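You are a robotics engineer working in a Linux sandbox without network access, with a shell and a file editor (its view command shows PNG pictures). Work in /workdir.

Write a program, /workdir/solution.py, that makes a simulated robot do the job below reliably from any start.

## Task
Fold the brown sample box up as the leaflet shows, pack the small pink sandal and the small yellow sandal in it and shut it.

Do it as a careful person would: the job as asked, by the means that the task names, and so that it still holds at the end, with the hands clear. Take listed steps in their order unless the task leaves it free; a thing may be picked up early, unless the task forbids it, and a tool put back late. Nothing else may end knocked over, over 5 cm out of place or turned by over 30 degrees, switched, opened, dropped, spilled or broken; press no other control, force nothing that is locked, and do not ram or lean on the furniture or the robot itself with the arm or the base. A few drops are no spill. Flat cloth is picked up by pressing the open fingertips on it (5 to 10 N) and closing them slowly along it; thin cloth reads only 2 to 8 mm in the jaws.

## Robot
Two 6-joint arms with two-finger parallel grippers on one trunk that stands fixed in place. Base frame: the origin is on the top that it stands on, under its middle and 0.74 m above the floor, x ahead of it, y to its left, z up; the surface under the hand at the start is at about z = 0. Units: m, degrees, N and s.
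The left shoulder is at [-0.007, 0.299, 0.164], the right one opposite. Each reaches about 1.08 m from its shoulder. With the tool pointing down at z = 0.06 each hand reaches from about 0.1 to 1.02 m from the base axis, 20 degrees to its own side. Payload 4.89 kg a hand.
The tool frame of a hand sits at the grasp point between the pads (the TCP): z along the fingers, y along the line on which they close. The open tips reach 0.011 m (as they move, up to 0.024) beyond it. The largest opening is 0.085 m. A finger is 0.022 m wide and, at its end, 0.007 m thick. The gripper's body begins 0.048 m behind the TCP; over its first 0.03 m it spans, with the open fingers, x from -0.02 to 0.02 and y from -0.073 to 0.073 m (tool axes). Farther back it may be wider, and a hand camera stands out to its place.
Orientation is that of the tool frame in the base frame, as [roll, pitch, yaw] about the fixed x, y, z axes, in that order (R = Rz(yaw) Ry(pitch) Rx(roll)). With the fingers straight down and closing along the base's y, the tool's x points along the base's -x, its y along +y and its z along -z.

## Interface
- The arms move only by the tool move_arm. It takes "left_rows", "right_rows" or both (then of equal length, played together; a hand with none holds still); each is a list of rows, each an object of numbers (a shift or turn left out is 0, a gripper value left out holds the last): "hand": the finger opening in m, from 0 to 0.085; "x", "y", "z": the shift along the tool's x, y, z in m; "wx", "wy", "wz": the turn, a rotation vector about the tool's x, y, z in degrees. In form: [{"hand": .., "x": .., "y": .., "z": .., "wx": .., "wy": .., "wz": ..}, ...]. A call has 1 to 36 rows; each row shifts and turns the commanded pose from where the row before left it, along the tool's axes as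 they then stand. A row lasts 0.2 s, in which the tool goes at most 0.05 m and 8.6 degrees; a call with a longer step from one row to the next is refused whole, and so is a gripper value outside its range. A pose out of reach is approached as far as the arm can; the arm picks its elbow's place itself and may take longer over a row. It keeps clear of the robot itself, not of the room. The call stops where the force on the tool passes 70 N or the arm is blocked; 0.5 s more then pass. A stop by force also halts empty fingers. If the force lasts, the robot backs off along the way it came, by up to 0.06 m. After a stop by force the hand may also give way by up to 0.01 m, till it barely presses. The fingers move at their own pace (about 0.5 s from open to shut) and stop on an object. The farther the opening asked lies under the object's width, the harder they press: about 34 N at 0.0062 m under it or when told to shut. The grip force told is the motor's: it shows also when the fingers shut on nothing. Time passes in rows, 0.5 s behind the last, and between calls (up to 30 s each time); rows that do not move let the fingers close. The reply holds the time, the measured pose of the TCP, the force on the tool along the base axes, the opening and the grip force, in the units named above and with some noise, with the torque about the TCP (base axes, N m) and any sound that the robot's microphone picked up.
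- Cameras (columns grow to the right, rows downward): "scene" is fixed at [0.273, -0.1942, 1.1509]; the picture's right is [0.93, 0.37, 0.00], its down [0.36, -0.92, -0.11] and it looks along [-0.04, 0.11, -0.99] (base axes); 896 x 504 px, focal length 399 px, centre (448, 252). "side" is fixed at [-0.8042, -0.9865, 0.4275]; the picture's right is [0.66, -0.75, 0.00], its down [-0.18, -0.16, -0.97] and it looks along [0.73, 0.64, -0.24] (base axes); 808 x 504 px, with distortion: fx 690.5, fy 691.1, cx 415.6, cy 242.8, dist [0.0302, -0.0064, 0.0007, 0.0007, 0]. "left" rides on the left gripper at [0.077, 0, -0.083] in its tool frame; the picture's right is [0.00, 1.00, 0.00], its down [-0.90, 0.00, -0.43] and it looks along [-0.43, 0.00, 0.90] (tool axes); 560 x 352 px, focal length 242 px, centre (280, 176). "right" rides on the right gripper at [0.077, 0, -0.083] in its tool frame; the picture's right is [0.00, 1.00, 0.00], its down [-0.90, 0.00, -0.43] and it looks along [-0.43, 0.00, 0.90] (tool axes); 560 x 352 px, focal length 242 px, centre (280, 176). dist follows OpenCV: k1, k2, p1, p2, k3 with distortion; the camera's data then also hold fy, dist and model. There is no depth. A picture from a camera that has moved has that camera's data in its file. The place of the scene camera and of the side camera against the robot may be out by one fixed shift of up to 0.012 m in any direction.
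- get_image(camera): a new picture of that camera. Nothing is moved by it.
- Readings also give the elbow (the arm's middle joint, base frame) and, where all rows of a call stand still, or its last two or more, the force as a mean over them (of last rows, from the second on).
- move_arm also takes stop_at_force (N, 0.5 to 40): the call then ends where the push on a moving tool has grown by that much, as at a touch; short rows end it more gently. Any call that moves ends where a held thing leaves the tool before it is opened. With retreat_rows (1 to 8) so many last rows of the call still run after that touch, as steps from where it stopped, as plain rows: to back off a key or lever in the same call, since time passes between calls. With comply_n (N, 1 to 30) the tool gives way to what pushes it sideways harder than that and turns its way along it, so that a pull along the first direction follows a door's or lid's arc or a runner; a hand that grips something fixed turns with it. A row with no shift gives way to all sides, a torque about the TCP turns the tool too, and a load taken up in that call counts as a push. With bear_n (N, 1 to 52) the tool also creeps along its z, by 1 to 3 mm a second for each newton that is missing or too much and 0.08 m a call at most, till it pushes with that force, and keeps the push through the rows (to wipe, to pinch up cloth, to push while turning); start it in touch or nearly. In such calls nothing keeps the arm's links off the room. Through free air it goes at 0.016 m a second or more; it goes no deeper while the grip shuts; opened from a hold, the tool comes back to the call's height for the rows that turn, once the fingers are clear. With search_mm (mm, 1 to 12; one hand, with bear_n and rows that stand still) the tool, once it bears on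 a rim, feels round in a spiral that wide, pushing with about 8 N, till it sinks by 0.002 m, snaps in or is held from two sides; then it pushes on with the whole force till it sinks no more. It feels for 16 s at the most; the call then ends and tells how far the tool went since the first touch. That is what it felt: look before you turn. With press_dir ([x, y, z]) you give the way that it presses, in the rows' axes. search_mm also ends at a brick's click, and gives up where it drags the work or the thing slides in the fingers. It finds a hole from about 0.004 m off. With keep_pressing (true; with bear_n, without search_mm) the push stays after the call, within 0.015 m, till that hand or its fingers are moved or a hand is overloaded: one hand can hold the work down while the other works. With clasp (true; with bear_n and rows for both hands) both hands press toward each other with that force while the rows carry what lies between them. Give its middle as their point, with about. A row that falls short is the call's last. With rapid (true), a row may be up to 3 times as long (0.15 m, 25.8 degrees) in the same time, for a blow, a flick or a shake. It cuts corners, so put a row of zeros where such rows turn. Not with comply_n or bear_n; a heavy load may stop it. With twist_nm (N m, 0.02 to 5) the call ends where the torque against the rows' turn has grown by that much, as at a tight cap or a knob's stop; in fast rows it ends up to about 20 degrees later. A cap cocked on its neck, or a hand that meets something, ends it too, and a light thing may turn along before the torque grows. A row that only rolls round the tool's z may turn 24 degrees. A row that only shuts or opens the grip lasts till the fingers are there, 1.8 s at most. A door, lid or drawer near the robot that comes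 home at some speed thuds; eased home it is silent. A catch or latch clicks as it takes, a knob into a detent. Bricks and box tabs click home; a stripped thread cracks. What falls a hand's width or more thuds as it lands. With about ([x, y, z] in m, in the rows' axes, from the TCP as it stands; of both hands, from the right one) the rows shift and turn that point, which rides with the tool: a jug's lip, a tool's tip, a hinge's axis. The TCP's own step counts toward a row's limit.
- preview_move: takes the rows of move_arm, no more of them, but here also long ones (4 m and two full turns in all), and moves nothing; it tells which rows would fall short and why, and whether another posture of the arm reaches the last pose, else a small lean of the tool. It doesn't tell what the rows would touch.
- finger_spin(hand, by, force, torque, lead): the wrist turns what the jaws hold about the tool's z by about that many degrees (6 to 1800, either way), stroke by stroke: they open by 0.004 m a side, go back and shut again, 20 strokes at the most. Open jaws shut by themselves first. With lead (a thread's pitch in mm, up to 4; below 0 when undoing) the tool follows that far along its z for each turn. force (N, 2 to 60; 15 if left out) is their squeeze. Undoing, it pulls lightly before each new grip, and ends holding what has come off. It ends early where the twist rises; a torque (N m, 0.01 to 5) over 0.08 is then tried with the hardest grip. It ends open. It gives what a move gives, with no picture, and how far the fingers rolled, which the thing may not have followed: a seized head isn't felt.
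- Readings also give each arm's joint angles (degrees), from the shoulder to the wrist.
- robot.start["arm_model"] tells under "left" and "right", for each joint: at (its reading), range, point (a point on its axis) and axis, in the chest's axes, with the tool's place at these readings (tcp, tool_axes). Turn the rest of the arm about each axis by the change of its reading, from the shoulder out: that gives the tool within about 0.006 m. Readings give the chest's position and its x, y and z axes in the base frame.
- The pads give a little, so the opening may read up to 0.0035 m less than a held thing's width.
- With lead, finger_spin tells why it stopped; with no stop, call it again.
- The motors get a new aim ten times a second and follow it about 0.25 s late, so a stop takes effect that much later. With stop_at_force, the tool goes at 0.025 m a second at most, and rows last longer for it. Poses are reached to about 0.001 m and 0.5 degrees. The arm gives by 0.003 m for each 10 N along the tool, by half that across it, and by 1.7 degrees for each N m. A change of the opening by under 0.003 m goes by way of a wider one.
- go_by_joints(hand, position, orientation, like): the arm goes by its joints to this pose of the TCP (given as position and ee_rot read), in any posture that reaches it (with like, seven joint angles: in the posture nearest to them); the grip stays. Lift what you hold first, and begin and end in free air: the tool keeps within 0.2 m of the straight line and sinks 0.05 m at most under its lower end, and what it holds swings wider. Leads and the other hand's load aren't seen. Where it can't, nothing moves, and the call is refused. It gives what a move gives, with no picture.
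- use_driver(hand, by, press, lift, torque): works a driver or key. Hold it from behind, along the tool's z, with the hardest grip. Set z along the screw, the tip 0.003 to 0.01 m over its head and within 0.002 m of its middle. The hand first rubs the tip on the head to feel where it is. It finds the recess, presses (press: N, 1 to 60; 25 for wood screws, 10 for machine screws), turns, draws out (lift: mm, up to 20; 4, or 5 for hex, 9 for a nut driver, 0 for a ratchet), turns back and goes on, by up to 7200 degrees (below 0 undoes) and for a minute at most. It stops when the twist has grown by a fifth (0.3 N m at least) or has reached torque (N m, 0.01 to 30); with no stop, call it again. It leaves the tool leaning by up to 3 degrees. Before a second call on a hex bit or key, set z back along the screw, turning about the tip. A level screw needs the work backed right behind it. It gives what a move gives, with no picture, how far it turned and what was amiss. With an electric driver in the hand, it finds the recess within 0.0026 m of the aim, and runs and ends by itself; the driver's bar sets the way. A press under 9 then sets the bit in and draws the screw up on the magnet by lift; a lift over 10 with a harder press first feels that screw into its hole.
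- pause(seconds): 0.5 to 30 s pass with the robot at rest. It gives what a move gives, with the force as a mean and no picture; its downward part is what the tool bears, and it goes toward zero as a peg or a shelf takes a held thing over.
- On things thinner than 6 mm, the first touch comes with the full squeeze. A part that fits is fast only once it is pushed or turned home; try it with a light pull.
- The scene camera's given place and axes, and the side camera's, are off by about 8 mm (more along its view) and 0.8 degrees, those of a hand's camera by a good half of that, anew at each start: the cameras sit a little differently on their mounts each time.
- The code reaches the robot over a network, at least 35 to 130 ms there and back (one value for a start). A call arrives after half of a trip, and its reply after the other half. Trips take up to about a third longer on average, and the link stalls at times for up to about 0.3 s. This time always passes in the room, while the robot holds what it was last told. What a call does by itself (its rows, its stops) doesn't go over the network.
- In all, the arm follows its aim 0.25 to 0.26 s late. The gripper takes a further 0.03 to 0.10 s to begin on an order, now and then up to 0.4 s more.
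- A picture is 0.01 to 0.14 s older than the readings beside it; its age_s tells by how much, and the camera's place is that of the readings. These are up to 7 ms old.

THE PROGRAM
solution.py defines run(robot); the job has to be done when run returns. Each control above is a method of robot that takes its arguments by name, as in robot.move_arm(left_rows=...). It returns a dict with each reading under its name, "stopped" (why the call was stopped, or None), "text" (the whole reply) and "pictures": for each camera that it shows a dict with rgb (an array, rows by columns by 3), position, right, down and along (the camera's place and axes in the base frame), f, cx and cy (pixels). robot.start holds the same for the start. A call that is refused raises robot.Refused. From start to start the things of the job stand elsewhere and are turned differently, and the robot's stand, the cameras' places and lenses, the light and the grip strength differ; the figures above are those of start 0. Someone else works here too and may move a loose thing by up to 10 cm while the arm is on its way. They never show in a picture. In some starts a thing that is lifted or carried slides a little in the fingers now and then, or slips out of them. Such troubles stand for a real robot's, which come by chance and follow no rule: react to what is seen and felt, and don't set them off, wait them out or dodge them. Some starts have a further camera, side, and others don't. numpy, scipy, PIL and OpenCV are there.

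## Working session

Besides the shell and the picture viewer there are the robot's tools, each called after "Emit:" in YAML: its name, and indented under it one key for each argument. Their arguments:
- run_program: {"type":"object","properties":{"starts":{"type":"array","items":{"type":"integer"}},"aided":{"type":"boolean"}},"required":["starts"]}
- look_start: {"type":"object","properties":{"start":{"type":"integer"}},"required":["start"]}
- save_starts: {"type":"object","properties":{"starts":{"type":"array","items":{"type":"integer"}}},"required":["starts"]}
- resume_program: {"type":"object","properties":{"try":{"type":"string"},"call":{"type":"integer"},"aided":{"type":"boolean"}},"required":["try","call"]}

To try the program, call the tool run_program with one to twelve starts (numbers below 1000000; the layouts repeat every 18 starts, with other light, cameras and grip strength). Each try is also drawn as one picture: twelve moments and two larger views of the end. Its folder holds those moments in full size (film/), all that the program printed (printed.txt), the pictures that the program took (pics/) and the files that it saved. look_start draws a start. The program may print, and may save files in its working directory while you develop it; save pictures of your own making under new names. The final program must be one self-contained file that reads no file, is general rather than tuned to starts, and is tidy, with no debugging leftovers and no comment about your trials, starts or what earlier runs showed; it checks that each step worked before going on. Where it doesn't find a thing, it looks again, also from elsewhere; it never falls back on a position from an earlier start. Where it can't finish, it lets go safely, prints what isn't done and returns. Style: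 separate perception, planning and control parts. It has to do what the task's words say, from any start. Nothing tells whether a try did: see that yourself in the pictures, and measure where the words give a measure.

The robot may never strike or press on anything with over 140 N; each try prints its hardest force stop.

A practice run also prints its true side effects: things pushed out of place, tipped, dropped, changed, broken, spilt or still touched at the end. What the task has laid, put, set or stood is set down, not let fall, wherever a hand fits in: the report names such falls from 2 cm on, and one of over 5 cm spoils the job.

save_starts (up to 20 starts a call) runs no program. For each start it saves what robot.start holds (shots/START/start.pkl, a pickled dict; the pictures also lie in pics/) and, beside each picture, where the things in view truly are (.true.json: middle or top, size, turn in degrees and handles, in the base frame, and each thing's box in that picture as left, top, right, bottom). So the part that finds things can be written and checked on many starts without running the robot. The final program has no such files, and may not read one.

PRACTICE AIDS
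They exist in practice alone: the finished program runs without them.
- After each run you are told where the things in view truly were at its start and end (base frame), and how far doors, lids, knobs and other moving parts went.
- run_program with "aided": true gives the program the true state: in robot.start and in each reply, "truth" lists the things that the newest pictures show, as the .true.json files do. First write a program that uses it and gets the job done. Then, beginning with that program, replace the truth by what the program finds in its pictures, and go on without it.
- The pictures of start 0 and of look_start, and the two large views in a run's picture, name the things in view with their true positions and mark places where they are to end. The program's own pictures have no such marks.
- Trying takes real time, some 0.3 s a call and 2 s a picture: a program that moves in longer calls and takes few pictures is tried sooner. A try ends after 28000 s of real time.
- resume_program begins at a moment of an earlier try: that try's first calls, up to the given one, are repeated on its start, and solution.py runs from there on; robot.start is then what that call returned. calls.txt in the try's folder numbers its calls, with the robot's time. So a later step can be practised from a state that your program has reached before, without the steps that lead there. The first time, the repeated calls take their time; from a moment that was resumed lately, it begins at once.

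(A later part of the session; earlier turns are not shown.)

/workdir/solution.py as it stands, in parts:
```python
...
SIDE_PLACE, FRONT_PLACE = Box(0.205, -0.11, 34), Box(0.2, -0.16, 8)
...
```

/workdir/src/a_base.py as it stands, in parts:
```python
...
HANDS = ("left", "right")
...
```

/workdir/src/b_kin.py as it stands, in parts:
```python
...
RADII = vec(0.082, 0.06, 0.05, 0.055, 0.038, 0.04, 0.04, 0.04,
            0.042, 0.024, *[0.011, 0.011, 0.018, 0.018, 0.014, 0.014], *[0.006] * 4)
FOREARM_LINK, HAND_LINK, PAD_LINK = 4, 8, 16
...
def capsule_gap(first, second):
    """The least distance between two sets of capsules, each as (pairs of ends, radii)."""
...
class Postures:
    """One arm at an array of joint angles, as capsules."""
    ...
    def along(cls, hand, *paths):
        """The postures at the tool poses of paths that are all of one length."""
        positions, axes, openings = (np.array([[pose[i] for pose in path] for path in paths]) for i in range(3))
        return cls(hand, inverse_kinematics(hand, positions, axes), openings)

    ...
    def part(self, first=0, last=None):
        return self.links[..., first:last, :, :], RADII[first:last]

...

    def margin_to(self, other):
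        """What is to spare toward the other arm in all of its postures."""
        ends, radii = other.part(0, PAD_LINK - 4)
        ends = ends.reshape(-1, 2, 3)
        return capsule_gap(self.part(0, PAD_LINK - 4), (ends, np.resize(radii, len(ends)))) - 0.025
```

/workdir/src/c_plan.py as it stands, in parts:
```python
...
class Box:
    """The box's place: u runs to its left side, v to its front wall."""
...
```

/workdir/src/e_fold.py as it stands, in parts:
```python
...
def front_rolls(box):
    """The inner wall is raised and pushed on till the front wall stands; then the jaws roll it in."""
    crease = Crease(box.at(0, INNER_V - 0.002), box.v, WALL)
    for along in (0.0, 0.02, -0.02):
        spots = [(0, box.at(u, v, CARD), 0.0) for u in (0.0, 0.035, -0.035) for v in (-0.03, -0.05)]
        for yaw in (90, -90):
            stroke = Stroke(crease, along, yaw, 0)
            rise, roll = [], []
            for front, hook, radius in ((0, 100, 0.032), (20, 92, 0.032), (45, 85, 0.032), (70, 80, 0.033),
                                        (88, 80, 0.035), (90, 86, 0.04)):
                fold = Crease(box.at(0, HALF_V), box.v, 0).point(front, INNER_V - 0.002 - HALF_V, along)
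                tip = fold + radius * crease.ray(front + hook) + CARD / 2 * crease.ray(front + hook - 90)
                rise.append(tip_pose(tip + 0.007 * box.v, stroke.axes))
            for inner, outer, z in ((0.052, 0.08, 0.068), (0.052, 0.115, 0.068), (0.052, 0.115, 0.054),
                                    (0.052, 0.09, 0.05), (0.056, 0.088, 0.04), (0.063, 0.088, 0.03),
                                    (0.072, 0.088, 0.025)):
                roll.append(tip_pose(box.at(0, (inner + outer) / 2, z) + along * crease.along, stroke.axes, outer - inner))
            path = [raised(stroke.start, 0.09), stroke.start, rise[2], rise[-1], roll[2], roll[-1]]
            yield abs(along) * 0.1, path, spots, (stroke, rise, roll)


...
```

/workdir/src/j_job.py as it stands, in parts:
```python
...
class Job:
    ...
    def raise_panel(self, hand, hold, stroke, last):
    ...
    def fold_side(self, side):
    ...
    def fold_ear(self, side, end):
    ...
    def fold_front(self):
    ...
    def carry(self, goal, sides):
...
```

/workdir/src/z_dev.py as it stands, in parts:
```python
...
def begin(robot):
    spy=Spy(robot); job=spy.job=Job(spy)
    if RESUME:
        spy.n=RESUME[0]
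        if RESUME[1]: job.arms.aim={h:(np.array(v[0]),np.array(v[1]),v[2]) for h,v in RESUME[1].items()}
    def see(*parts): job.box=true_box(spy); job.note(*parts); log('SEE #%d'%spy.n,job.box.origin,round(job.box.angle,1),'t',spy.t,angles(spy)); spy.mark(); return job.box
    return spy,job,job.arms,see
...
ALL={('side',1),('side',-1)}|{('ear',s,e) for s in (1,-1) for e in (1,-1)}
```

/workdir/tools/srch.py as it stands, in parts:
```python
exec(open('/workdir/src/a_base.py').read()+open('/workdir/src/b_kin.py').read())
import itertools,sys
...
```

```bash
cd /workdir; cat src/j_job.py src/z_dev.py exp/x8.py tools/b.sh tools/l.sh tools/env.py tools/s14.py
```

```text
# ----------------------------------------------------------------------------------------------
# Control: the job
# ----------------------------------------------------------------------------------------------

SIDE_PLACE, FRONT_PLACE = Box(0.2, -0.135, 28), Box(0.165, -0.15, -10)


class Job:
    def __init__(self, robot):
        self.robot, self.room = robot, Room()
        self.arms = Arms(robot, self.room)
        self.box, self.folded = None, set()

    def note(self, *parts):
        self.folded.update(parts)
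        self.room.walls = standing_parts(self.box, self.folded)

    @staticmethod
    def need(scored, what):
        if scored[1] is None:
            raise Failed(f"no room to {what}")
        return scored[1]

    def press(self, hand, pose, force):
        arms = self.arms
        arms.travel(hand, backed(pose, 0.08))
        arms.must(hand, raised(pose, 0.004))
        self.bear_down(hand, pose, force)

    def bear_down(self, hand, pose, force):
        arms = self.arms
        depth = force / 4500
        for _ in range(4):
            arms.must(hand, raised(pose, -depth), step=0.005)
            if arms.force(hand)[2] > force - 4:
                return
            depth += (force - arms.force(hand)[2]) / 2800
        raise Failed("the card isn't felt under the fingertips")

    def unpin(self, hand, pose):
        self.arms.must(hand, raised(pose, 0.002), raised(pose, 0.012), backed(raised(pose, 0.012), 0.068))

    def take_places(self, hand, start, hold, force):
        """One hand pins the card and the other comes to its start; the right arm has to go first."""
        arms = self.arms
        right = start if hand == "right" else backed(hold, 0.08)
        if arms.plan_travel("right", right, arms.posture("left")) is None:
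            arms.rest("left")
        if hand == "right":
            arms.travel(hand, start)
            self.press("left", hold, force)
        else:
            self.press("right", hold, force)
            arms.travel(hand, start)

    def lift_edge(self, hand, stroke, extra):
        """Pushes on a flat panel's edge and takes it along upward; tells whether it came."""
        arms, crease = self.arms, stroke.crease
        arms.settle(hand, raised(stroke.start, 0.006))
        if arms.move(hand, raised(stroke.start, 0.002), raised(stroke.start, -0.0015), step=0.005):
            return False
        ground = arms.pose(hand)[0][2]
        show(self, hand, self.box, "ground")
        if arms.push(hand, -crease.out, 10, [vec(0, 0, 0)] * 7) or arms.pose(hand)[0][2] > ground + 0.0015:
            show(self, hand, self.box, "over")
            return False
        show(self, hand, self.box, "push")
        position, axes, _ = arms.aim[hand]
        stopped = arms.move(hand, *[(position + up * UP - (inward + extra * up / 0.03) * crease.out, axes, 0.0)
                                    for up, inward in EDGE_RISE])
        show(self, hand, self.box, "40")
        return not stopped and arms.force(hand) @ crease.out > 2.5

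    def raise_panel(self, hand, hold, stroke, last):
        arms, holder = self.arms, OTHER[hand]
        self.take_places(hand, raised(stroke.start, 0.09), hold, 40)
        for attempt in range(10):
            if self.lift_edge(hand, stroke, 0.0012 * min(attempt, 4)):
                return arms.must(hand, *stroke.arc(42, last, 7))
            arms.move(hand, raised(stroke.start, max(arms.aim[hand][0][2] - stroke.start[0][2], 0.006)))
            if arms.force(holder)[2] < 25:
                self.bear_down(holder, hold, 40)
        raise Failed("the fingertips don't catch the panel's edge")

    def fold_side(self, side):
        arms = self.arms
        hand, hold, stroke = self.need(plan_pair(self.room, side_strokes(self.box, side, SIDE_FOLD)), "fold a side")
        self.raise_panel(hand, hold, stroke, 140)
        arms.must(hand, *stroke.arc(140, SIDE_FOLD, 3), settle=4)
        show(self, hand, self.box, "deep")
        arms.must(hand, *stroke.arc(SIDE_FOLD, 70, 12), raised(stroke.pose(70), 0.05))
        self.unpin(OTHER[hand], hold)
        self.note(("side", side))
        show(self, hand, self.box, "free")

    def fold_ear(self, side, end):
        arms = self.arms
        hand, hold, path = self.need(plan_pair(self.room, ear_twists(self.box, side, end, -39)), "fold an ear")
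        start = opened(path[0], 0.035)
        self.take_places(hand, backed(start, 0.06), hold, 30)
        show(self, OTHER[hand], self.box, "hold")
        arms.must(hand, start)
        arms.grip(hand, 0.0, 3)
        show(self, hand, self.box, "grip")
        arms.must(hand, *path[1:], swing=8.4)
        show(self, hand, self.box, "twisted")
        arms.must(hand, *path[-2:-5:-1], swing=8.4)
        clear = opened(path[-4], 0.035)
        arms.must(hand, clear, clear, clear, backed(clear, 0.06))
        self.unpin(OTHER[hand], hold)
        self.note(("ear", side, end))
        show(self, hand, self.box, "free")

    def fold_front(self):
        arms = self.arms
        hand, hold, (stroke, rise, roll) = self.need(plan_pair(self.room, front_rolls(self.box)), "fold the front wall")
        self.raise_panel(hand, hold, stroke, 95)
        show(self, OTHER[hand], self.box, "hold")
        show(self, hand, self.box, "95")
        for pose in rise:
            arms.must(hand, pose, step=0.012)
            show(self, hand, self.box, "rise")
        for pose in roll:
            arms.must(hand, pose, step=0.006)
            show(self, hand, self.box, "roll")
        arms.grip(hand, 0.004, 3)
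        show(self, hand, self.box, "squeeze")
        arms.grip(hand, 0.03, 3)
        show(self, hand, self.box, "open")
        arms.must(hand, raised(arms.aim[hand], 0.07))
        self.unpin(OTHER[hand], hold)
        self.note("front")

    def alone(self, options, what):
        hand, path = self.need(plan_alone(self.room, options, REST), what)
        self.arms.rest(OTHER[hand])
        self.arms.travel(hand, path[0])
        return hand, path

    def carry(self, goal, sides):
        arms = self.arms
        hand, path = self.alone(carry_paths(self.box, goal, sides), "move the box")
        arms.must(hand, path[1])
        arms.must(hand, path[2], path[3], step=0.008, settle=2)
        show(self, hand, self.box, "shut")
        arms.must(hand, *path[4:], settle=1)
        show(self, hand, goal, "there")
        position, axes, _ = arms.aim[hand]
        out = unit((position - goal.origin) @ goal.u * goal.u)
        clear = (position + 0.016 * out, axes, 0.07)
        arms.must(hand, (position, axes, 0.035), (position, axes, 0.035), clear, clear, backed(clear, 0.07))
        self.box = goal
        self.note()
        show(self, hand, goal, "free")

    def move_sandal(self, sandal, goals, height=0.0):
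        arms = self.arms
        hand, (over, pick, above, place) = self.alone(sandal_moves(sandal, goals, height), "move a sandal")
        arms.must(hand, pick)
        width = arms.grip(hand, 0.02, 3)
        show(self, hand, self.box, "gripped")
        arms.must(hand, (*over[:2], 0.02))
        arms.travel(hand, (*above[:2], 0.02))
        arms.must(hand, raised((*place[:2], 0.02), 0.001), settle=1)
        show(self, hand, self.box, "down")
        arms.grip(hand, width + 0.012)
        arms.must(hand, raised(arms.aim[hand], 0.11))

import time, pickle, json
QUIET=False
_AIM=open('aims.txt','w')
np.set_printoptions(suppress=True,linewidth=200)
_LOG=open('log.txt','w')
def log(*a): print(*a,file=_LOG,flush=True)
class Spy:
    """Wraps the robot: counts calls, logs notes, keeps the truth."""
    def __init__(s,robot):
        s.job=None; s.r=robot; s.start=robot.start; s.n=0; s.T={}; s.take(robot.start); s.Refused=robot.Refused; s.t=0
    def mark(s):
        if s.job: print(json.dumps([s.n,{h:[v[0].tolist(),v[1].tolist(),v[2]] for h,v in s.job.arms.aim.items()}]),file=_AIM,flush=True)
    def take(s,rep):
        if 'truth' in rep: s.T={t['name'].replace('brown sample box','').strip() or 'box':t for t in rep['truth']}
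        s.t=rep.get('time',0)
    def __getattr__(s,k):
        def f(**kw):
            s.mark()
            rep=getattr(s.r,k)(**kw)
            if k!='preview_move': s.n+=1
            s.take(rep)
            if k=='move_arm':
                nt=[l[:170] for l in rep['text'].split('\n') if l and not re.match(r'(time|left_|right_|chest|left joints|right joints)',l) and 'stops so far' not in l]
                if nt and not QUIET: log('  NOTE #%d'%s.n,nt,[(rep[h+'_position'],rep[h+'_contact_force'],rep[h+'_moment']) for h in HANDS if h+'_rows' in kw])
            return rep
        return f
def angles(spy):
    sh=lambda k:''.join(w[0] for w in k.split()) if ' ' in k else k
    return ' '.join('%s=%.0f'%(sh(k),v['now']) for k,v in sorted(spy.T.items()) if 'now' in v and abs(v['now'])>0.7)
def true_box(spy):
    T=spy.T; b=T['box']; az=b['yaw']+180; est=[]
    for k,t in T.items():
        if k in('left side','right side','front wall','back wall'):
            a=azimuth(t['axis']); est.append(wrap((a-az)*4)/4)
    B=Box(*b['centre'][:2],az); d=[]
    for k,t in T.items():
        if k in('lid flap','inner wall','lid') and 'pivot' in t and t['pivot'][2]<0.006:
            l=B.local(t['pivot']); d.append((l[1],l[0]))
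    if d:
        d=np.array(d); az-=math.degrees((d[:,0]*d[:,1]).sum()/(d[:,0]**2).sum())
    return Box(*b['centre'][:2],az)
def show(job,hand,B,tag=''):
    a=job.arms; M=np.column_stack([B.u,B.v,UP]); spy=job.robot; x=spy.T.get('box')
    log(tag,'#%d'%spy.n,hand[0],'aim',(B.local(a.aim[hand][0])*1000).round(0),'err',((a.pose(hand)[0]-a.aim[hand][0])@M*1000).round(1),'F',(a.force(hand)@M).round(1),'w',round(a.width(hand)*1000,1),
        'box',x and (B.local(x['centre'])*1000).round(0),x and round(wrap(x['yaw']+180-B.angle)),x and x['tilt'] or '',angles(spy))

def begin(robot):
    spy=Spy(robot); job=spy.job=Job(spy)
    if RESUME:
        spy.n=RESUME[0]
        if RESUME[1]: job.arms.aim={h:(np.array(v[0]),np.array(v[1]),v[2]) for h,v in RESUME[1].items()}
    def see(*parts): job.box=true_box(spy); job.note(*parts); log('SEE #%d'%spy.n,job.box.origin,round(job.box.angle,1),'t',spy.t,angles(spy)); spy.mark(); return job.box
    return spy,job,job.arms,see
def true_sandal(spy,c):
    t=spy.T['small %s sandal'%c]; return Sandal(*t['centre'][:2],t['yaw'])
ALL={('side',1),('side',-1)}|{('ear',s,e) for s in (1,-1) for e in (1,-1)}
def run(robot):
    spy,job,a,see=begin(robot); box=see()
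    job.fold_side(1); see()
    job.carry(SIDE_PLACE,(1,)); see()
    job.fold_side(-1); see()
    for s,e in ((-1,-1),(-1,1),(1,1)): job.fold_ear(s,e); see()
    job.carry(FRONT_PLACE,(1,-1)); see()
    job.fold_ear(1,-1); see()
    job.fold_front(); see()
#!/bin/bash
# b.sh exp.py [run call]
cd /workdir; cat src/[a-y]_*.py src/z_dev.py $1 > solution.py
python3 - $2 $3 >> solution.py <<'P'
import sys,json,glob
r=None
if len(sys.argv)>2:
    r=[int(sys.argv[2]),None]
    for f in glob.glob('runs/%s*/**/aims.txt'%sys.argv[1],recursive=True):
        for l in open(f):
            j=json.loads(l)
            if j[0]==r[0]: r=j
print('RESUME=',r)
print('''_run=run
def run(robot):
    import traceback
    try: _run(robot)
    except Exception as e: log('EXC',repr(e)[:300],[f.lineno for f in traceback.extract_tb(e.__traceback__)],traceback.extract_tb(e.__traceback__)[-1].line)''')
P
python3 -m py_compile solution.py; date
#!/bin/bash
cd /workdir; d=$(ls -d runs/* | sort | tail -n ${1:-1} | head -n 1); echo $d; cat $(find $d -name log.txt) | cut -c1-260
import glob,json,time
exec(''.join(open(f).read() for f in sorted(glob.glob('/workdir/src/[a-i]_*.py'))))
def start_truth(s):
    T={}
    for f in glob.glob(f'/workdir/shots/{s}/pics/*.true.json'):
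        for o in json.load(open(f))['things']: T[o['name']]=o
    return T
def start_box(s):
    b=start_truth(s)['brown sample box']; return Box(*b['centre'][:2],b['yaw']+180)
def pmap(f,xs):
    from multiprocessing import Pool
    with Pool(2) as p: return p.map(f,xs,1)
exec(open('/workdir/tools/env.py').read())
import sys
for a in eval(sys.argv[1]):
    B=Box(*a); room=Room(); room.walls=standing_parts(B,{('side',1)}); o=[plan_pair(room,side_strokes(B,-1,174))]
    room.walls=standing_parts(B,{('side',1),('side',-1)})
    o+=[plan_pair(room,ear_twists(B,s,e,-39)) for s,e in ((1,1),(1,-1),(-1,1),(-1,-1))]+[plan_pair(room,front_rolls(B))]
    print(a,*['%s %d%s'%(n,m*1000,r[0][0] if r else '-') for n,(m,r) in zip('R LF LB RF RB front'.split(),o)],sep='  ')
```

```bash
cd /workdir; cat > exp/x11.py <<'E'
def run(robot):
    spy,job,a,see=begin(robot); box=see(('side',1),('side',-1))
    job.carry(SIDE_PLACE,(1,-1)); see()
    for s,e in ((1,1),(1,-1),(-1,1)): job.fold_ear(s,e); see()
    job.carry(Box(0.16,-0.13,-4),(1,-1)); see()
    job.fold_ear(-1,-1); see()
    job.fold_front(); see()
E
python3 tools/s14.py "[(0.2,-0.135,28),(0.16,-0.13,-4),(0.17,-0.13,-5)]"; tools/b.sh exp/x11.py 042 41; cat runs/042_start0/log.txt | cut -c1-200 | head -40
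```

```text
(0.2, -0.135, 28)  R 10r  LF 19r  LB 30r  RF 13r  RB -5-  front 26l
(0.16, -0.13, -4)  R 20r  LF 6l  LB 16r  RF -5-  RB 11l  front 13l
(0.17, -0.13, -5)  R 20r  LF -4l  LB 19r  RF -5-  RB 15l  front 19l
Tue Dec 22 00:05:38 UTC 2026
SEE #9 [ 0.153 -0.208  0.   ] 1.9 t 0 
ground #16 r aim [172.  40.  23.] err [0.8 0.6 1.3] F [-0.8 -0.4  6.2] w 0.0 box [-0. -1.  2.] 0  
push #17 r aim [165.  41.  24.] err [0. 0. 0.] F [7.5 0.7 1.3] w 0.0 box [-0. -1.  2.] 0  
40 #18 r aim [144.  41.  57.] err [ 4.2 -1.3  4.1] F [17.6 -2.5 11.4] w 0.0 box [-0. -2.  2.] 0  ls=41
deep #20 r aim [68. 40. 29.] err [0.5 0.  9.3] F [ 1.8 -3.8 26.3] w 0.0 box [-0. -2.  2.] 0  lbe=-79 lfe=-79 ls=161
free #22 r aim [125.  40. 125.] err [ 1.1 -1.  -0.3] F [-0.3 -0.1  1. ] w 0.0 box [-0. -1.  2.] 0  lbe=-39 lfe=-39 ls=86
SEE #22 [ 0.153 -0.209  0.   ] 1.5 t 53.1 lbe=-39 lfe=-39 ls=86
shut #26 l aim [102.  30.  52.] err [0.5 0.5 1.5] F [ 0.3  0.1 -0.4] w 2.9 box [0. 0. 2.] 0  lbe=-39 lfe=-39 ls=90
there #27 l aim [102.  30.  52.] err [-2.1  0.6  1.5] F [-0.4  0.9  5.7] w 2.9 box [-1. -0.  2.] 0  lbe=-39 lfe=-39 ls=90
free #28 l aim [118.  30. 122.] err [-2.9  0.6 -0.1] F [ 0.4 -0.3 -1.1] w 70.2 box [-1. -0.  2.] 0  lbe=-39 lfe=-39 ls=87
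SEE #28 [ 0.204 -0.111  0.   ] 34.5 t 70.9 lbe=-39 lfe=-39 ls=87
ground #35 r aim [-172.   70.   23.] err [ 0.3 -0.9  1.1] F [-0.5  0.8  0.4] w 0.0 box [0. 0. 2.] -1  lbe=-39 lfe=-39 ls=87
push #36 r aim [-164.   69.   24.] err [0. 0. 0.] F [-9.  -1.3  3.4] w 0.0 box [0. 0. 2.] -1  lbe=-39 lfe=-39 ls=87
40 #37 r aim [-143.   69.   57.] err [-4.1 -0.9  2.4] F [-23.4  -2.3  14.7] w 0.0 box [ 2. -0.  2.] 0  lbe=-39 lfe=-39 ls=87 rs=39
deep #39 r aim [-58.  55.  32.] err [0.7 0.1 8.6] F [-14.2  -4.1  30.6] w 0.0 box [ 2. -0.  2.] 0  lbe=-39 lfe=-39 ls=87 rbe=-79 rfe=-79 rs=162
free #41 r aim [-125.   68.  125.] err [ 2.4  1.  -0.7] F [-0.4  0.6 -1.5] w 0.0 box [1. 0. 2.] 0  lbe=-39 lfe=-39 ls=87 rbe=-40 rfe=-40 rs=88
SEE #41 [ 0.205 -0.11   0.   ] 34.8 t 101.9 lbe=-39 lfe=-39 ls=87 rbe=-40 rfe=-40 rs=88
hold #46 l aim [ 50. 165.   7.] err [-1.3 -2.  15.6] F [-2.6  5.4 42.7] w 53.4 box [0. 0. 2.] 0  lfe=-39 ls=87 rbe=-40 rfe=-40 rs=88
swept #47 r aim [-67. -47.  53.] err [ 0.4  1.8 -2.1] F [-1.4  0.5  0.5] w 0.0 box [27. 11.  2.] 6  lfe=-39 ls=87 rbe=-2 rfe=-39 rs=112
  NOTE #49 ['stopped in row 3 (left hand): the held thing left the tool; the commanded pose is now the measured one'] [([0.1507, 0.055, 0.0311], [-0.5, -0.1, 0.5], [-0.03, -0.02, 0.04])]
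free #50 r aim [ -69. -117.  113.] err [-0.1  0.1 -1.2] F [0.4 0.6 0.5] w 0.0 box [27. 11.  2.] 6  lfe=-39 ls=87 rbe=-2 rfe=-39 rs=88
SEE #50 [ 0.221 -0.086  0.   ] 40.9 t 120.8 lfe=-39 ls=87 rbe=-2 rfe=-39 rs=88
hold #56 l aim [   5. -184.    5.] err [-2.5 -1.3 19.7] F [-1.4  8.1 44.2] w 53.1 box [-1. -2.  2.] 0  lbe=-30 rbe=-2 rfe=-39 rs=88
swept #57 r aim [-69.  43.  53.] err [-2.3  0.6  2.8] F [-0.4 -1.   0.7] w 0.0 box [ 14. -11.   2.] -5  iw=1 lbe=-30 llw=1 lf=1 rbe=-3 rfe=-3 rs=120 wt=1
upright #58 r aim [-104.   63.   70.] err [-1.3  1.5  4.2] F [ 0.4 -0.1 -0.1] w 0.0 box [ 14. -11.   2.] -5  iw=1 lbe=-30 llw=1 lf=1 rbe=-3 rfe=-3 rs=88 wt=1
  NOTE #60 ['stopped in row 3 (left hand): the held thing left the tool; the commanded pose is now the measured one'] [([0.344, -0.2231, 0.0358], [0.9, 0.4, 1.0], [0.0, -0.01, 0.01])]
free #61 r aim [-132.   63.  120.] err [0.2 0.6 3.6] F [-0.9 -0.3 -0.5] w 0.0 box [13. -9.  2.] -5  lbe=-30 llw=1 ls=87 lf=1 rbe=-3 rfe=-3 rs=88 wt=1
SEE #61 [ 0.237 -0.084  0.   ] 36.1 t 139.7 lbe=-30 llw=1 ls=87 lf=1 rbe=-3 rfe=-3 rs=88 wt=1
hold #67 r aim [  -0. -180.    7.] err [ 0.5 -0.4 15.4] F [-11.5   0.7  45.3] w 53.4 box [0. 0. 2.] 0  lbe=-30 lfe=-39 llw=1 ls=87 lf=1 rbe=-3
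swept #68 l aim [75. 48. 54.] err [-1.5 -0.7  3.5] F [-0.7  1.   1.5] w 0.0 box [0. 0. 2.] 0  iw=1 lbe=-30 lfe=155 llw=1 ls=83 lf=1 rbe=-3 wt=1
  NOTE #70 ['stopped in row 3 (right hand): the held thing left the tool; the commanded pose is now the measured one'] [([0.3425, -0.2292, 0.0299], [-0.5, -1.2, -0.4], [-0.02, -0.01, 0.01])]
free #71 l aim [ 78. 120. 114.] err [0.5 1.7 4. ] F [ 1.   0.5 -0.9] w 0.0 box [-2.  0.  2.] 0  iw=1 lbe=-30 lfe=78 llw=1 ls=82 rbe=-3 wt=1
SEE #71 [ 0.235 -0.085  0.   ] 36.1 t 167.5 iw=1 lbe=-30 lfe=78 llw=1 ls=82 rbe=-3 wt=1
shut #75 l aim [-102.   -0.   52.] err [ 0.1  1.2 -2.1] F [ 0.6  0.2 -0.6] w 2.7 box [0. 0. 2.] 0  iw=1 lbe=-30 lfe=78 ls=82 rbe=-3 rfe=-3 rs=90 wt=1
there #76 l aim [-102.   -0.   52.] err [-0.4 -0.1 -0.6] F [-1.   0.5 -0.7] w 2.7 box [-0. -2.  2.] 0  iw=1 lbe=-30 lfe=78 ls=82 rbe=-3 rfe=-3 rs=90 wt=1
free #77 l aim [-118.   -0.  122.] err [-1.7  0.7 -0.8] F [ 0.2 -0.6  0. ] w 70.0 box [-0. -2.  2.] 0  iw=1 lbe=-30 lfe=78 ls=82 rbe=-3 rfe=-3 rs=88 wt=1
SEE #77 [ 0.2   -0.162  0.   ] 8.0 t 185.2 iw=1 lbe=-30 lfe=78 ls=82 rbe=-3 rfe=-3 rs=88 wt=1
  NOTE #78 ['right hand out of reach, approached as far as the arm can: row 20 (row 20: the arm would meet the other arm; short by 0.044 m and 7.0 degrees)'] [([0.3714, -0.4884, 0.1039], [-0.5, -0.4, 
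travel stopped fell short [ 0.3714 -0.4884  0.1039] [ 0.36980421 -0.43765624  0.09302004]
  NOTE #79 ['right hand out of reach, approached as far as the arm can: row 1 (row 1: the arm would meet the other arm; short by 0.046 m and 7.0 degrees)'] [([0.3713, -0.4884, 0.1039], [0.8, -0.1, 0.1
```

Emit:
resume_program:
  try: "042_start0"
  call: 41
  aided: true

```text
start 0: the program ran to its end; ended at 138 s after 13 calls; force stops 0; side effects: none; picture: runs/043_start0/film.png
truly, at the start (base frame, m): brown sample box middle [0.153, -0.208, 0.002], turned -178.0 degrees; small pink sandal middle [0.058, 0.243, 0.015], turned 25.0 degrees; brown sample box inside top [0.153, -0.21, 0.003], turned -178.0 degrees; small yellow sandal middle [0.193, 0.066, 0.015], turned -149.0 degrees; box leaflet middle [0.609, -0.33, 0.133], turned -93.0 degrees; grey t-shirt middle [0.43, -0.019, 0.047]; folded teal t-shirt middle [0.467, -0.724, 0.029], turned -89.0 degrees; folded teal t-shirt middle [0.484, -0.719, 0.009], turned -91.0 degrees; brown sample box left lid wing middle [0.28, -0.434, 0.002], turned to 0.0 degrees (shut 90.0, open 0.0); jewel stud middle [0.438, 0.234, 0.022], turned 0.0 degrees; brown sample box left back ear middle [0.287, -0.317, 0.002], turned to 0.0 degrees (shut 90.0, open 0.0); low glitter strap middle [0.524, 0.302, 0.025], turned 0.0 degrees; tall silver strap middle [0.47, 0.302, 0.034], turned 0.0 degrees; brown sample box left front ear middle [0.28, -0.092, 0.002], turned to -0.0 degrees (shut 90.0, open 0.0)
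truly, at the end (base frame, m): brown sample box middle [0.204, -0.11, 0.002], turned -145.0 degrees; small pink sandal middle [0.058, 0.243, 0.015], turned 25.0 degrees; brown sample box inside top [0.205, -0.112, 0.003], turned -145.0 degrees; small yellow sandal middle [0.103, 0.168, 0.015], turned -169.0 degrees; brown sample box left lid wing middle [0.433, -0.232, 0.002], turned to 0.0 degrees (shut 90.0, open 0.0); brown sample box left front ear middle [0.244, 0.046, 0.03], turned to -39.0 degrees (shut 90.0, open 0.0); brown sample box lid middle [0.332, -0.297, 0.002], turned to 0.0 degrees (shut 90.0, open 0.0); brown sample box left back ear middle [0.364, -0.129, 0.03], turned to -39.0 degrees (shut 90.0, open 0.0); brown sample box back wall middle [0.269, -0.206, 0.002], turned to -0.0 degrees (shut 90.0, open 0.0); brown sample box left side middle [0.289, -0.052, 0.031], turned to 87.1 degrees (shut 90.0, open 0.0); brown sample box lid flap middle [0.392, -0.384, 0.002], turned to 0.0 degrees (shut 90.0, open 0.0); bent shank middle [0.257, 0.212, 0.035], turned 0.0 degrees; brown sample box front wall middle [0.138, -0.015, 0.002], turned to 0.6 degrees (shut 90.0, open 0.0); brown sample box wall top middle [0.12, 0.012, 0.002], turned to 0.0 degrees (shut 90.0, open 0.0); brown sample box inner wall middle [0.102, 0.038, 0.003], turned to 0.0 degrees (shut 90.0, open 0.0); brown sample box right lid wing middle [0.235, -0.367, 0.002], turned to 0.0 degrees (shut 90.0, open 0.0)
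truly, parts that move: brown sample box left lid wing turns from 90 (shut) to 0 (open) degrees: 0 at the start, 0 to 0 on the way, 0 at the end; brown sample box left back ear turns from 90 (shut) to 0 (open) degrees: 0 at the start, -78.7 to 0 on the way, -39 at the end; brown sample box left front ear turns from 90 (shut) to 0 (open) degrees: -0 at the start, -78.7 to -0 on the way, -39 at the end; brown sample box inner wall turns from 90 (shut) to 0 (open) degrees: -0 at the start, -0 to -0 on the way, 0 at the end; brown sample box wall top turns from 90 (shut) to 0 (open) degrees: -0 at the start, -0 to -0 on the way, 0 at the end; brown sample box front wall turns from 90 (shut) to 0 (open) degrees: -0 at the start, -0 to 0.7 on the way, 0.6 at the end; brown sample box right front ear turns from 90 (shut) to 0 (open) degrees: -0 at the start, -0 to 0.6 on the way, 0.6 at the end; brown sample box right side turns from 90 (shut) to 0 (open) degrees: 0 at the start, 0 to 0 on the way, 0 at the end
```

```bash
cd /workdir; tools/l.sh
```

```text
runs/043_start0
SEE #41 [ 0.204 -0.11   0.   ] 34.5 t 0 lbe=-39 lfe=-39 ls=87
shut #46 l aim [-102.   -0.   52.] err [-0.5  0.1 -1.2] F [-0.6  0.5  0.1] w 0.0 box [0. 0. 2.] 0  lbe=-39 lfe=-39 ls=87
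there #47 l aim [-102.    0.   52.] err [-0.3 -0.9 -1.7] F [ 0.1  1.1 -0.2] w 0.0 box [15. 20.  2.] 7  lbe=-39 lfe=-39 ls=87
free #48 l aim [-118.    0.  122.] err [ 2.   2.1 -0.7] F [-0.6 -0.1  0.3] w 70.1 box [15. 20.  2.] 7  lbe=-39 lfe=-39 ls=87
SEE #48 [ 0.204 -0.11   0.   ] 34.5 t 118.6 lbe=-39 lfe=-39 ls=87
  NOTE #53 ['left hand out of reach, approached as far as the arm can: row 2 (row 2: the arm would meet the other arm; short by 0.005 m and 0.0 degrees)'] [([0.4055, -0.2352, 0.0361], [-0.2, 0.2, -0.5], [-0.06, 0.05, 0.03])]
  NOTE #54 ['left hand out of reach, approached as far as the arm can: row 1 (row 1: the arm would meet the other arm; short by 0.003 m and 0.0 degrees)'] [([0.4057, -0.235, 0.0366], [-0.5, -0.7, 0.7], [0.05, -0.02, 0.0])]
EXC Failed('the left hand was stopped (fell short)') [929, 921, 793, 744, 721, 727, 487] raise Failed(f"the {hand} hand was stopped ({stopped})")
```

```bash
cd /workdir; cat > /tmp/aa.py <<'E'
exec(open('/workdir/tools/env.py').read())
np.set_printoptions(suppress=True,precision=3,linewidth=200)
def aims(run,n):
    r=None
    for l in open(f'/workdir/runs/{run}_start0/aims.txt'):
        j=json.loads(l)
        if j[0]==n: r=j[1]
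    return {h:(np.array(v[0]),np.array(v[1]),v[2]) for h,v in r.items()}
for run,n in (('042',78),('042',79),('043',53),('043',54)):
    try: A=aims(run,n)
    except Exception as e: print(e); continue
    P={h:Postures.along(h,[A[h]]) for h in HANDS}
    print(run,n,{h:(A[h][0],A[h][2]) for h in HANDS},P['left'].margin_to(P['right']))
    L,R=P['left'].links[0,0],P['right'].links[0,0]
    G=np.array([[capsule_gap((L[i:i+1],RADII[i:i+1]),(R[j:j+1],RADII[j:j+1])) for j in range(12)] for i in range(12)])
    idx=np.dstack(np.unravel_index(np.argsort(G.ravel()),G.shape))[0][:6]
    print([(int(i),int(j),round(float(G[i,j]),3)) for i,j in idx])
E
python3 /tmp/aa.py; grep -h "other arm" runs/*/log.txt | cut -c1-200 | wc -l
```

```text
042 78 {'left': (array([ 0.084, -0.176,  0.122]), 0.07), 'right': (array([ 0.371, -0.488,  0.104]), 0.05)} [[0.016]]
[(8, 1, 0.041), (6, 2, 0.048), (10, 1, 0.051), (8, 2, 0.051), (7, 2, 0.056), (10, 2, 0.077)]
042 79 {'left': (array([ 0.084, -0.176,  0.122]), 0.07), 'right': (array([ 0.371, -0.488,  0.104]), 0.05)} [[0.016]]
[(8, 1, 0.041), (6, 2, 0.048), (10, 1, 0.051), (8, 2, 0.051), (7, 2, 0.056), (10, 2, 0.077)]
043 53 {'left': (array([ 0.404, -0.236,  0.033]), 0.0), 'right': (array([0.243, 0.059, 0.117]), 0.035)} [[0.011]]
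[(3, 7, 0.036), (2, 7, 0.041), (3, 6, 0.051), (2, 6, 0.053), (4, 6, 0.063), (4, 7, 0.069)]
'NoneType' object has no attribute 'items'
6
```

```bash
cd /workdir; python3 - <<'E'
s=open('src/b_kin.py').read()
old=s[s.index("    def margin_to(self, other):"):]
new='''    def margin_to(self, other):
        """What is to spare toward the other arm in all of its postures."""
        gaps = []
        for own, others, least in (((0, HAND_LINK), (0, PAD_LINK - 4), 0.042), ((HAND_LINK, PAD_LINK - 4), (0, HAND_LINK), 0.042),
                                   ((HAND_LINK, PAD_LINK - 4), (HAND_LINK, PAD_LINK - 4), 0.025)):
            ends, radii = other.part(*others)
            ends = ends.reshape(-1, 2, 3)
            gaps.append(capsule_gap(self.part(*own), (ends, np.resize(radii, len(ends)))) - least)
        return np.min(gaps, 0)
'''
open('src/b_kin.py','w').write(s.replace(old,new))
E
python3 tools/s14.py "[(0.2,-0.135,28),(0.2,-0.12,35),(0.21,-0.11,35),(0.19,-0.1,25),(0.2,-0.1,45),(0.16,-0.13,-4),(0.17,-0.13,-5),(0.17,-0.1,0),(0.17,-0.08,10)]"
```

```text
(0.2, -0.135, 28)  R 10r  LF 30l  LB 30r  RF 13r  RB -5-  front 26l
(0.2, -0.12, 35)  R 4r  LF 16r  LB 6r  RF 17r  RB -5-  front 22l
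(0.21, -0.11, 35)  R 11r  LF 30l  LB -4r  RF 8r  RB -5-  front 26l
(0.19, -0.1, 25)  R 15r  LF 30l  LB 20r  RF -5-  RB -5-  front 26l
(0.2, -0.1, 45)  R -5-  LF 16r  LB -5-  RF 17r  RB -5-  front 5l
(0.16, -0.13, -4)  R 20r  LF 6l  LB 16r  RF -5-  RB 11l  front 13l
(0.17, -0.13, -5)  R 20r  LF -4l  LB 19r  RF -5-  RB 12l  front 19l
(0.17, -0.1, 0)  R 23r  LF 5l  LB 27r  RF -5-  RB 5l  front 18l
(0.17, -0.08, 10)  R 19r  LF 25l  LB 30r  RF -5-  RB -2l  front 20l
```

```bash
cd /workdir; cat > exp/x11.py <<'E'
def run(robot):
    spy,job,a,see=begin(robot); box=see(('side',1))
    job.fold_side(-1); see()
    job.carry(SIDE_PLACE,(1,-1)); see()
    for s,e in ((1,1),(1,-1),(-1,1)): job.fold_ear(s,e); see()
    job.carry(Box(0.16,-0.13,-4),(1,-1)); see()
    job.fold_ear(-1,-1); see()
    job.fold_front(); see()
E
tools/b.sh exp/x11.py 042 41
```

```text
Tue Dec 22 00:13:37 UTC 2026
```

Emit:
resume_program:
  try: "042_start0"
  call: 41
  aided: true

```text
start 0: the program ran to its end; ended at 324 s after 101 calls; force stops 0; side effects: none; picture: runs/044_start0/film.png
truly, at the start (base frame, m): brown sample box middle [0.153, -0.208, 0.002], turned -178.0 degrees; small pink sandal middle [0.058, 0.243, 0.015], turned 25.0 degrees; brown sample box inside top [0.153, -0.21, 0.003], turned -178.0 degrees; small yellow sandal middle [0.193, 0.066, 0.015], turned -149.0 degrees; box leaflet middle [0.609, -0.33, 0.133], turned -93.0 degrees; grey t-shirt middle [0.43, -0.019, 0.047]; folded teal t-shirt middle [0.467, -0.724, 0.029], turned -89.0 degrees; folded teal t-shirt middle [0.484, -0.719, 0.009], turned -91.0 degrees; brown sample box left lid wing middle [0.28, -0.434, 0.002], turned to 0.0 degrees (shut 90.0, open 0.0); jewel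 stud middle [0.438, 0.234, 0.022], turned 0.0 degrees; brown sample box left back ear middle [0.287, -0.317, 0.002], turned to 0.0 degrees (shut 90.0, open 0.0); low glitter strap middle [0.524, 0.302, 0.025], turned 0.0 degrees; tall silver strap middle [0.47, 0.302, 0.034], turned 0.0 degrees; brown sample box left front ear middle [0.28, -0.092, 0.002], turned to -0.0 degrees (shut 90.0, open 0.0)
truly, at the end (base frame, m): brown sample box middle [0.156, -0.132, 0.002], turned 177.0 degrees; small pink sandal middle [0.058, 0.243, 0.015], turned 25.0 degrees; brown sample box inside top [0.156, -0.134, 0.003], turned 177.0 degrees; small yellow sandal middle [0.103, 0.168, 0.015], turned -169.0 degrees; brown sample box left back ear middle [0.226, -0.223, 0.032], turned to 80.5 degrees (shut 90.0, open 0.0); brown sample box right front ear middle [0.086, -0.04, 0.033], turned to 80.4 degrees (shut 90.0, open 0.0); brown sample box left side middle [0.259, -0.137, 0.031], turned to 86.1 degrees (shut 90.0, open 0.0); brown sample box front wall middle [0.161, -0.016, 0.002], turned to 0.2 degrees (shut 90.0, open 0.0); brown sample box left front ear middle [0.235, -0.047, 0.032], turned to 79.9 degrees (shut 90.0, open 0.0); brown sample box inner wall middle [0.164, 0.036, 0.025], turned to 53.9 degrees (shut 90.0, open 0.0); brown sample box wall top middle [0.163, 0.016, 0.002], turned to -0.0 degrees (shut 90.0, open 0.0); brown sample box back wall middle [0.15, -0.248, 0.002], turned to 0.2 degrees (shut 90.0, open 0.0); brown sample box right side middle [0.052, -0.127, 0.031], turned to 85.9 degrees (shut 90.0, open 0.0); brown sample box right back ear middle [0.077, -0.217, 0.033], turned to 80.0 degrees (shut 90.0, open 0.0); brown sample box lid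 middle [0.145, -0.358, 0.002], turned to -0.2 degrees (shut 90.0, open 0.0); brown sample box left lid wing middle [0.264, -0.367, 0.002], turned to 0.4 degrees (shut 90.0, open 0.0)
truly, parts that move: brown sample box left lid wing turns from 90 (shut) to 0 (open) degrees: 0 at the start, 0 to 0.4 on the way, 0.4 at the end; brown sample box left back ear turns from 90 (shut) to 0 (open) degrees: 0 at the start, -39 to 157.5 on the way, 80.5 at the end; brown sample box left front ear turns from 90 (shut) to 0 (open) degrees: -0 at the start, -39 to 155.8 on the way, 79.9 at the end; brown sample box front wall turns from 90 (shut) to 0 (open) degrees: 0.6 at the start, -4.9 to 2.2 on the way, 0.2 at the end; brown sample box wall top turns from 90 (shut) to 0 (open) degrees: 0 at the start, -0.7 to 12.4 on the way, -0 at the end; brown sample box inner wall turns from 90 (shut) to 0 (open) degrees: 0 at the start, 0 to 106.4 on the way, 53.9 at the end; brown sample box right front ear turns from 90 (shut) to 0 (open) degrees: 0.6 at the start, -78.9 to 156.9 on the way, 80.4 at the end; brown sample box right side turns from 90 (shut) to 0 (open) degrees: 0 at the start, 0 to 162 on the way, 85.9 at the end
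```

```bash
cd /workdir; tools/l.sh
```

```text
runs/044_start0
SEE #41 [ 0.204 -0.11   0.   ] 34.5 t 0 lbe=-39 lfe=-39 ls=87
ground #48 r aim [-172.   70.   23.] err [1.1 0.  1.4] F [ 0.3 -0.2  0.4] w 0.0 box [0. 0. 2.] -1  lbe=-39 lfe=-39 ls=87
push #49 r aim [-165.   70.   24.] err [0. 0. 0.] F [-9.7 -2.6  6.4] w 0.0 box [0. 0. 2.] -1  lbe=-39 lfe=-39 ls=87
40 #50 r aim [-144.   70.   57.] err [-4.4  0.1  1.6] F [-23.8   0.2  12.7] w 0.0 box [ 2. -0.  2.] -1  lbe=-39 lfe=-39 ls=87 rs=38
deep #52 r aim [-58.  55.  32.] err [1.  0.1 8.9] F [-10.8   2.6  27.3] w 0.0 box [ 2. -0.  2.] -1  lbe=-39 lfe=-39 ls=87 rbe=-79 rfe=-79 rs=162
free #54 r aim [-125.   68.  125.] err [ 2.2  0.9 -1.2] F [ 1.  -0.1 -0.1] w 0.0 box [ 1. -1.  2.] 0  lbe=-39 lfe=-39 ls=87 rbe=-40 rfe=-40 rs=86
SEE #54 [ 0.205 -0.11   0.   ] 34.5 t 124.1 lbe=-39 lfe=-39 ls=87 rbe=-40 rfe=-40 rs=86
travel stopped fell short [-0.2367 -0.6244  0.3408] [-0.235 -0.625  0.35 ]
shut #60 l aim [-102.   -0.   52.] err [ 0.6  0.3 -0.1] F [ 1.1 -0.2  0.3] w 2.9 box [ 1. -1.  2.] 0  lbe=-39 lfe=-39 ls=87 rbe=-40 rfe=-40 rs=90
there #61 l aim [-102.    0.   52.] err [1.4 0.6 0.1] F [0.1 0.6 0.8] w 2.9 box [1. 0. 2.] 0  lbe=-39 lfe=-39 ls=87 rbe=-40 rfe=-40 rs=90
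free #62 l aim [-118.    0.  122.] err [1.1 1.8 1.2] F [ 0.5 -1.   0.2] w 70.1 box [1. 0. 2.] 0  lbe=-39 lfe=-39 ls=87 rbe=-40 rfe=-40 rs=88
SEE #62 [ 0.201 -0.134  0.   ] 28.0 t 142.1 lbe=-39 lfe=-39 ls=87 rbe=-40 rfe=-40 rs=88
hold #68 r aim [  80. -220.   13.] err [ 0.3  0.  13.7] F [-4.3  7.  33.6] w 0.0 box [-0. -1.  2.] 0  lbe=-39 lfe=-39 ls=87
grip #70 l aim [130. 118.  55.] err [-1.6 -2.1  0.5] F [-0.1 -1.5  0.7] w 3.1 box [-0. -1.  3.] 0 1 bw=-4 fw=1 lbe=-39 lfe=-38 ls=89 lid=3
twisted #71 l aim [85. 41. 55.] err [-1.1  0.7  2.4] F [-2.5 11.4  4.6] w 3.1 box [-1. -3.  2.] 0  fw=1 lbe=-39 lfe=156 ls=90 rs=88
free #74 l aim [ 57.  76. 115.] err [-2.1 -2.7  2.7] F [-0.3  0.4 -0.2] w 34.7 box [-0. -2.  2.] 0  lbe=-39 lfe=80 ls=86 rfe=-40 rs=88
SEE #74 [ 0.202 -0.136  0.   ] 28.3 t 173.2 lbe=-39 lfe=80 ls=86 rfe=-40 rs=88
hold #80 l aim [ 80. 190.  17.] err [0.9 1.1 9.7] F [ 2.1 10.3 30.4] w 0.1 box [-0. -1.  2.] 0  lbe=-39 lfe=80 ls=86 rfe=-40
grip #82 r aim [ 130. -118.   55.] err [ 0.1 -2.1  2. ] F [0.6 2.  1. ] w 3.1 box [-0. -1.  4.] 0 1 bw=1 fw=-5 iw=2 lbe=-39 lfe=80 ls=89 rfe=-40 wt=1
twisted #83 r aim [ 85. -41.  55.] err [ 0.5 -1.   2.4] F [-1.4 -5.3  9.3] w 3.2 box [ 1. -2.  2.] 1  lbe=158 lfe=80 ls=91 rs=88
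free #86 r aim [ 57. -76. 115.] err [-1.3 -0.6 -1. ] F [-0.2  0.3  1.1] w 34.9 box [ 1. -3.  2.] 1  lbe=81 lfe=80 ls=86 rbe=-40 rs=88
SEE #86 [ 0.204 -0.138  0.   ] 28.7 t 207.4 lbe=81 lfe=80 ls=86 rbe=-40 rs=88
hold #91 l aim [ 80. 190.  16.] err [ 1.6 -1.  10.3] F [-1.1  9.7 28.6] w 0.1 box [0. 0. 2.] 0  lbe=81 lfe=80 ls=86 rbe=-40 rfe=-40 rs=88
grip #93 r aim [-130.  118.   55.] err [-1.5 -0.1 -0.9] F [2.9 1.7 0.6] w 3.0 box [0. 0. 3.] 0  lfe=80 ls=86 rbe=-40 rfe=-39 rs=88
twisted #94 r aim [-85.  41.  55.] err [-0.6  1.1  0.1] F [2.4 1.7 3.7] w 3.0 box [-2.  0.  2.] -1  fw=-1 lbe=81 lfe=80 ls=86 rbe=-40 rfe=157 rs=90
free #97 r aim [-57.  76. 115.] err [-0.9 -0.7 -1. ] F [ 0.9  1.  -0.7] w 34.5 box [-2.  0.  2.] -1  lbe=81 lfe=80 ls=86 rbe=-40 rfe=80 rs=87
SEE #97 [ 0.202 -0.139  0.   ] 28.4 t 231.1 lbe=81 lfe=80 ls=86 rbe=-40 rfe=80 rs=87
shut #101 l aim [-102.  -30.   52.] err [-2.9 -0.3 -1. ] F [1.  0.6 0.1] w 2.7 box [-2.  0.  2.] 1  lbe=81 lfe=80 ls=86 rbe=-40 rfe=80 rs=90
there #102 l aim [-102.  -30.   52.] err [-3.6 -1.8  0.4] F [ 0.5  1.  -0.3] w 2.7 box [-4. -1.  2.] 0  lbe=81 lfe=80 ls=86 rbe=-40 rfe=80 rs=90
free #103 l aim [-118.  -30.  122.] err [-2.3 -4.2  1.7] F [ 0.5 -0.5  0.5] w 70.1 box [-4. -1.  2.] 0  lbe=81 lfe=80 ls=86 rbe=-40 rfe=80 rs=88
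SEE #103 [ 0.156 -0.131  0.   ] -3.7 t 249.7 lbe=81 lfe=80 ls=86 rbe=-40 rfe=80 rs=88
hold #108 r aim [  80. -344.   15.] err [ 2.3 -0.4  8.3] F [-5.9 -2.8 30.3] w 0.0 box [0. 0. 2.] 0  lbe=81 ls=86 rbe=-40 rfe=80 rs=88
grip #110 l aim [-128. -115.   54.] err [-0.5 -1.5 -1.7] F [-1.1  0.8 -0.4] w 3.0 box [0. 0. 3.] 0 1 lbe=81 ls=86 rbe=-38 rfe=80 rs=89
twisted #111 l aim [-86. -45.  54.] err [-0.6 -1.6 -0.1] F [-0.2 -3.3  1.7] w 3.0 box [-4. -1.  2.] 1  lbe=81 lfe=80 ls=86 rbe=155 rfe=80 rs=90
free #114 l aim [-76. -79. 112.] err [ 2.1 -0.3  0.1] F [ 0.5  0.3 -1. ] w 34.9 box [-1. -0.  2.] 1  lbe=81 lfe=80 ls=86 rbe=80 rfe=80 rs=86
SEE #114 [ 0.155 -0.131  0.   ] -3.4 t 273.8 lbe=81 lfe=80 ls=86 rbe=80 rfe=80 rs=86
ground #122 l aim [-20. 219.  23.] err [2.  0.4 1.2] F [-1.1  1.2  4. ] w 0.0 box [1. 0. 1.] 0  lbe=81 lfe=80 ls=86 rbe=80 rfe=80 rs=86
push #123 l aim [-18. 213.  24.] err [0. 0. 0.] F [1.1 8.3 5.4] w 0.0 box [1. 0. 1.] 0  lbe=81 lfe=80 ls=86 rbe=80 rfe=80 rs=86
40 #124 l aim [-18. 192.  57.] err [-0.5  4.   1.5] F [-3.6 22.3 14.3] w 0.0 box [ 1. -1.  1.] 0  iw=28 lbe=81 lfe=80 ls=86 rbe=80 rfe=80 rs=86 wt=12
hold #125 r aim [ 40. -35.  13.] err [ 2.2  1.1 14.8] F [-7.2 -6.9 44.5] w 0.0 box [ 1. -1.  1.] 0  iw=87 lbe=81 lfe=80 ls=86 rbe=80 rfe=80 rs=86 wt=11
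95 #125 l aim [-20. 151.  77.] err [ 0.9 -1.4 -1.1] F [2.3 3.2 3.5] w 0.0 box [ 1. -1.  1.] 0  iw=87 lbe=81 lfe=80 ls=86 rbe=80 rfe=80 rs=86 wt=11
rise #126 l aim [-20. 152.  57.] err [ 0.9 -8.1 15.9] F [-4.5 -8.1 45.3] w 0.0 box [ 1. -1.  1.] 0  iw=106 lbe=81 lfe=80 ls=86 rbe=80 rfe=80 rs=86
rise #127 l aim [-20. 142.  77.] err [-0.9 -2.2 -1.6] F [0.3 1.  0.9] w 0.0 box [ 1. -1.  1.] 0  fw=2 iw=102 lbe=81 lfe=80 ls=86 rbe=80 rfe=80 rs=86 wt=6
rise #128 l aim [-20. 118.  95.] err [ 0.6 -2.6 -2. ] F [ 0.  -0.1  0. ] w 0.0 box [ 1. -1.  1.] 0  iw=54 lbe=81 lfe=80 ls=86 rbe=80 rfe=80 rs=86
rise #129 l aim [-20.  87. 102.] err [ 1.5 -0.9 -0.9] F [-0.2 -0.8  0.4] w 0.0 box [ 1. -1.  1.] 0  iw=54 lbe=81 lfe=80 ls=86 rbe=80 rfe=80 rs=86
rise #130 l aim [-20.  62.  97.] err [ 0.9 -1.6 -1.3] F [-0.5 -0.  -0.3] w 0.0 box [ 1. -1.  1.] 0  iw=54 lbe=81 lfe=80 ls=86 rbe=80 rfe=80 rs=86
rise #131 l aim [-20.  54.  93.] err [ 1.  -0.9 -1.8] F [0.3 0.5 1.2] w 0.0 box [ 1. -1.  1.] 0  iw=54 lbe=81 lfe=80 ls=86 rbe=80 rfe=80 rs=86
roll #132 l aim [-20.  66.  92.] err [ 0.9 -1.4  0.1] F [-0.1  1.   0.1] w 28.0 box [ 1. -1.  1.] 0  iw=54 lbe=81 lfe=80 ls=86 rbe=80 rfe=80 rs=86
roll #133 l aim [-20.  84.  86.] err [ 1.7 -1.3  0. ] F [ 0.4 -0.6  0.4] w 62.8 box [ 1. -1.  1.] 0  iw=54 lbe=81 lfe=80 ls=86 rbe=80 rfe=80 rs=86
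roll #134 l aim [-20.  84.  72.] err [ 1.1 -1.9 -0.8] F [0.2 0.2 1.3] w 62.8 box [ 2. -1.  1.] 0  iw=54 lbe=81 lfe=80 ls=86 rbe=80 rfe=80 rs=86
roll #135 l aim [-20.  71.  73.] err [ 1.8 -1.7 -1.2] F [-0.6  0.4 -0.6] w 38.1 box [ 2. -1.  1.] 0  iw=54 lbe=80 lfe=80 ls=86 rbe=80 rfe=80 rs=86
roll #136 l aim [-20.  72.  64.] err [ 1.4 -1.2 -1. ] F [-0.1  0.2  0.4] w 32.0 box [ 2. -1.  1.] 0  iw=54 lbe=80 lfe=80 ls=86 rbe=80 rfe=80 rs=86
roll #137 l aim [-20.  76.  54.] err [-0.1 -2.  -0.7] F [ 0.1 -0.9 -0.6] w 24.9 box [ 2. -1.  1.] 0  iw=54 lbe=80 lfe=80 ls=86 rbe=80 rfe=80 rs=86
roll #138 l aim [-20.  80.  49.] err [ 0.3 -2.5 -0.8] F [ 0.  -0.6  0. ] w 16.0 box [ 2. -1.  1.] 0  iw=54 lbe=80 lfe=80 ls=86 rbe=80 rfe=80 rs=86
squeeze #139 l aim [-20.  80.  49.] err [ 0.3 -2.5 -0.8] F [-1.2  0.7  0.8] w 3.6 box [ 2. -1.  1.] 0  iw=54 lbe=80 lfe=80 ls=86 rbe=80 rfe=80 rs=86
open #140 l aim [-20.  80.  49.] err [ 0.3 -2.5 -0.7] F [0.3 1.  0. ] w 30.0 box [ 2. -1.  1.] 0  iw=54 lbe=80 lfe=80 ls=86 rbe=80 rfe=80 rs=86
SEE #142 [ 0.156 -0.132  0.   ] -2.7 t 324.1 iw=54 lbe=80 lfe=80 ls=86 rbe=80 rfe=80 rs=86
```

```bash
cd /workdir; tail -n 3 runs/044_start0/calls.txt | cut -c1-150; python3 - <<'E'
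s=open('src/e_fold.py').read()
s=s.replace("((0, 100, 0.032), (20, 92, 0.032), (45, 85, 0.032), (70, 80, 0.033),","((0, 100, 0.036), (20, 92, 0.034), (45, 85, 0.033), (70, 80, 0.033),")
open('src/e_fold.py','w').write(s)
s=open('src/j_job.py').read()
s=s.replace("self.raise_panel(hand, hold, stroke, 95)","self.raise_panel(hand, hold, stroke, 56)")
open('src/j_job.py','w').write(s)
E
cat > exp/x12.py <<'E'
def run(robot):
    spy,job,a,see=begin(robot); box=see(*ALL)
    job.fold_front(); see()
E
tools/b.sh exp/x12.py 044 114
```

```text
140 321.8 s move_arm
141 322.7 s move_arm
142 324.1 s move_arm
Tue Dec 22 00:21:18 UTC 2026
```

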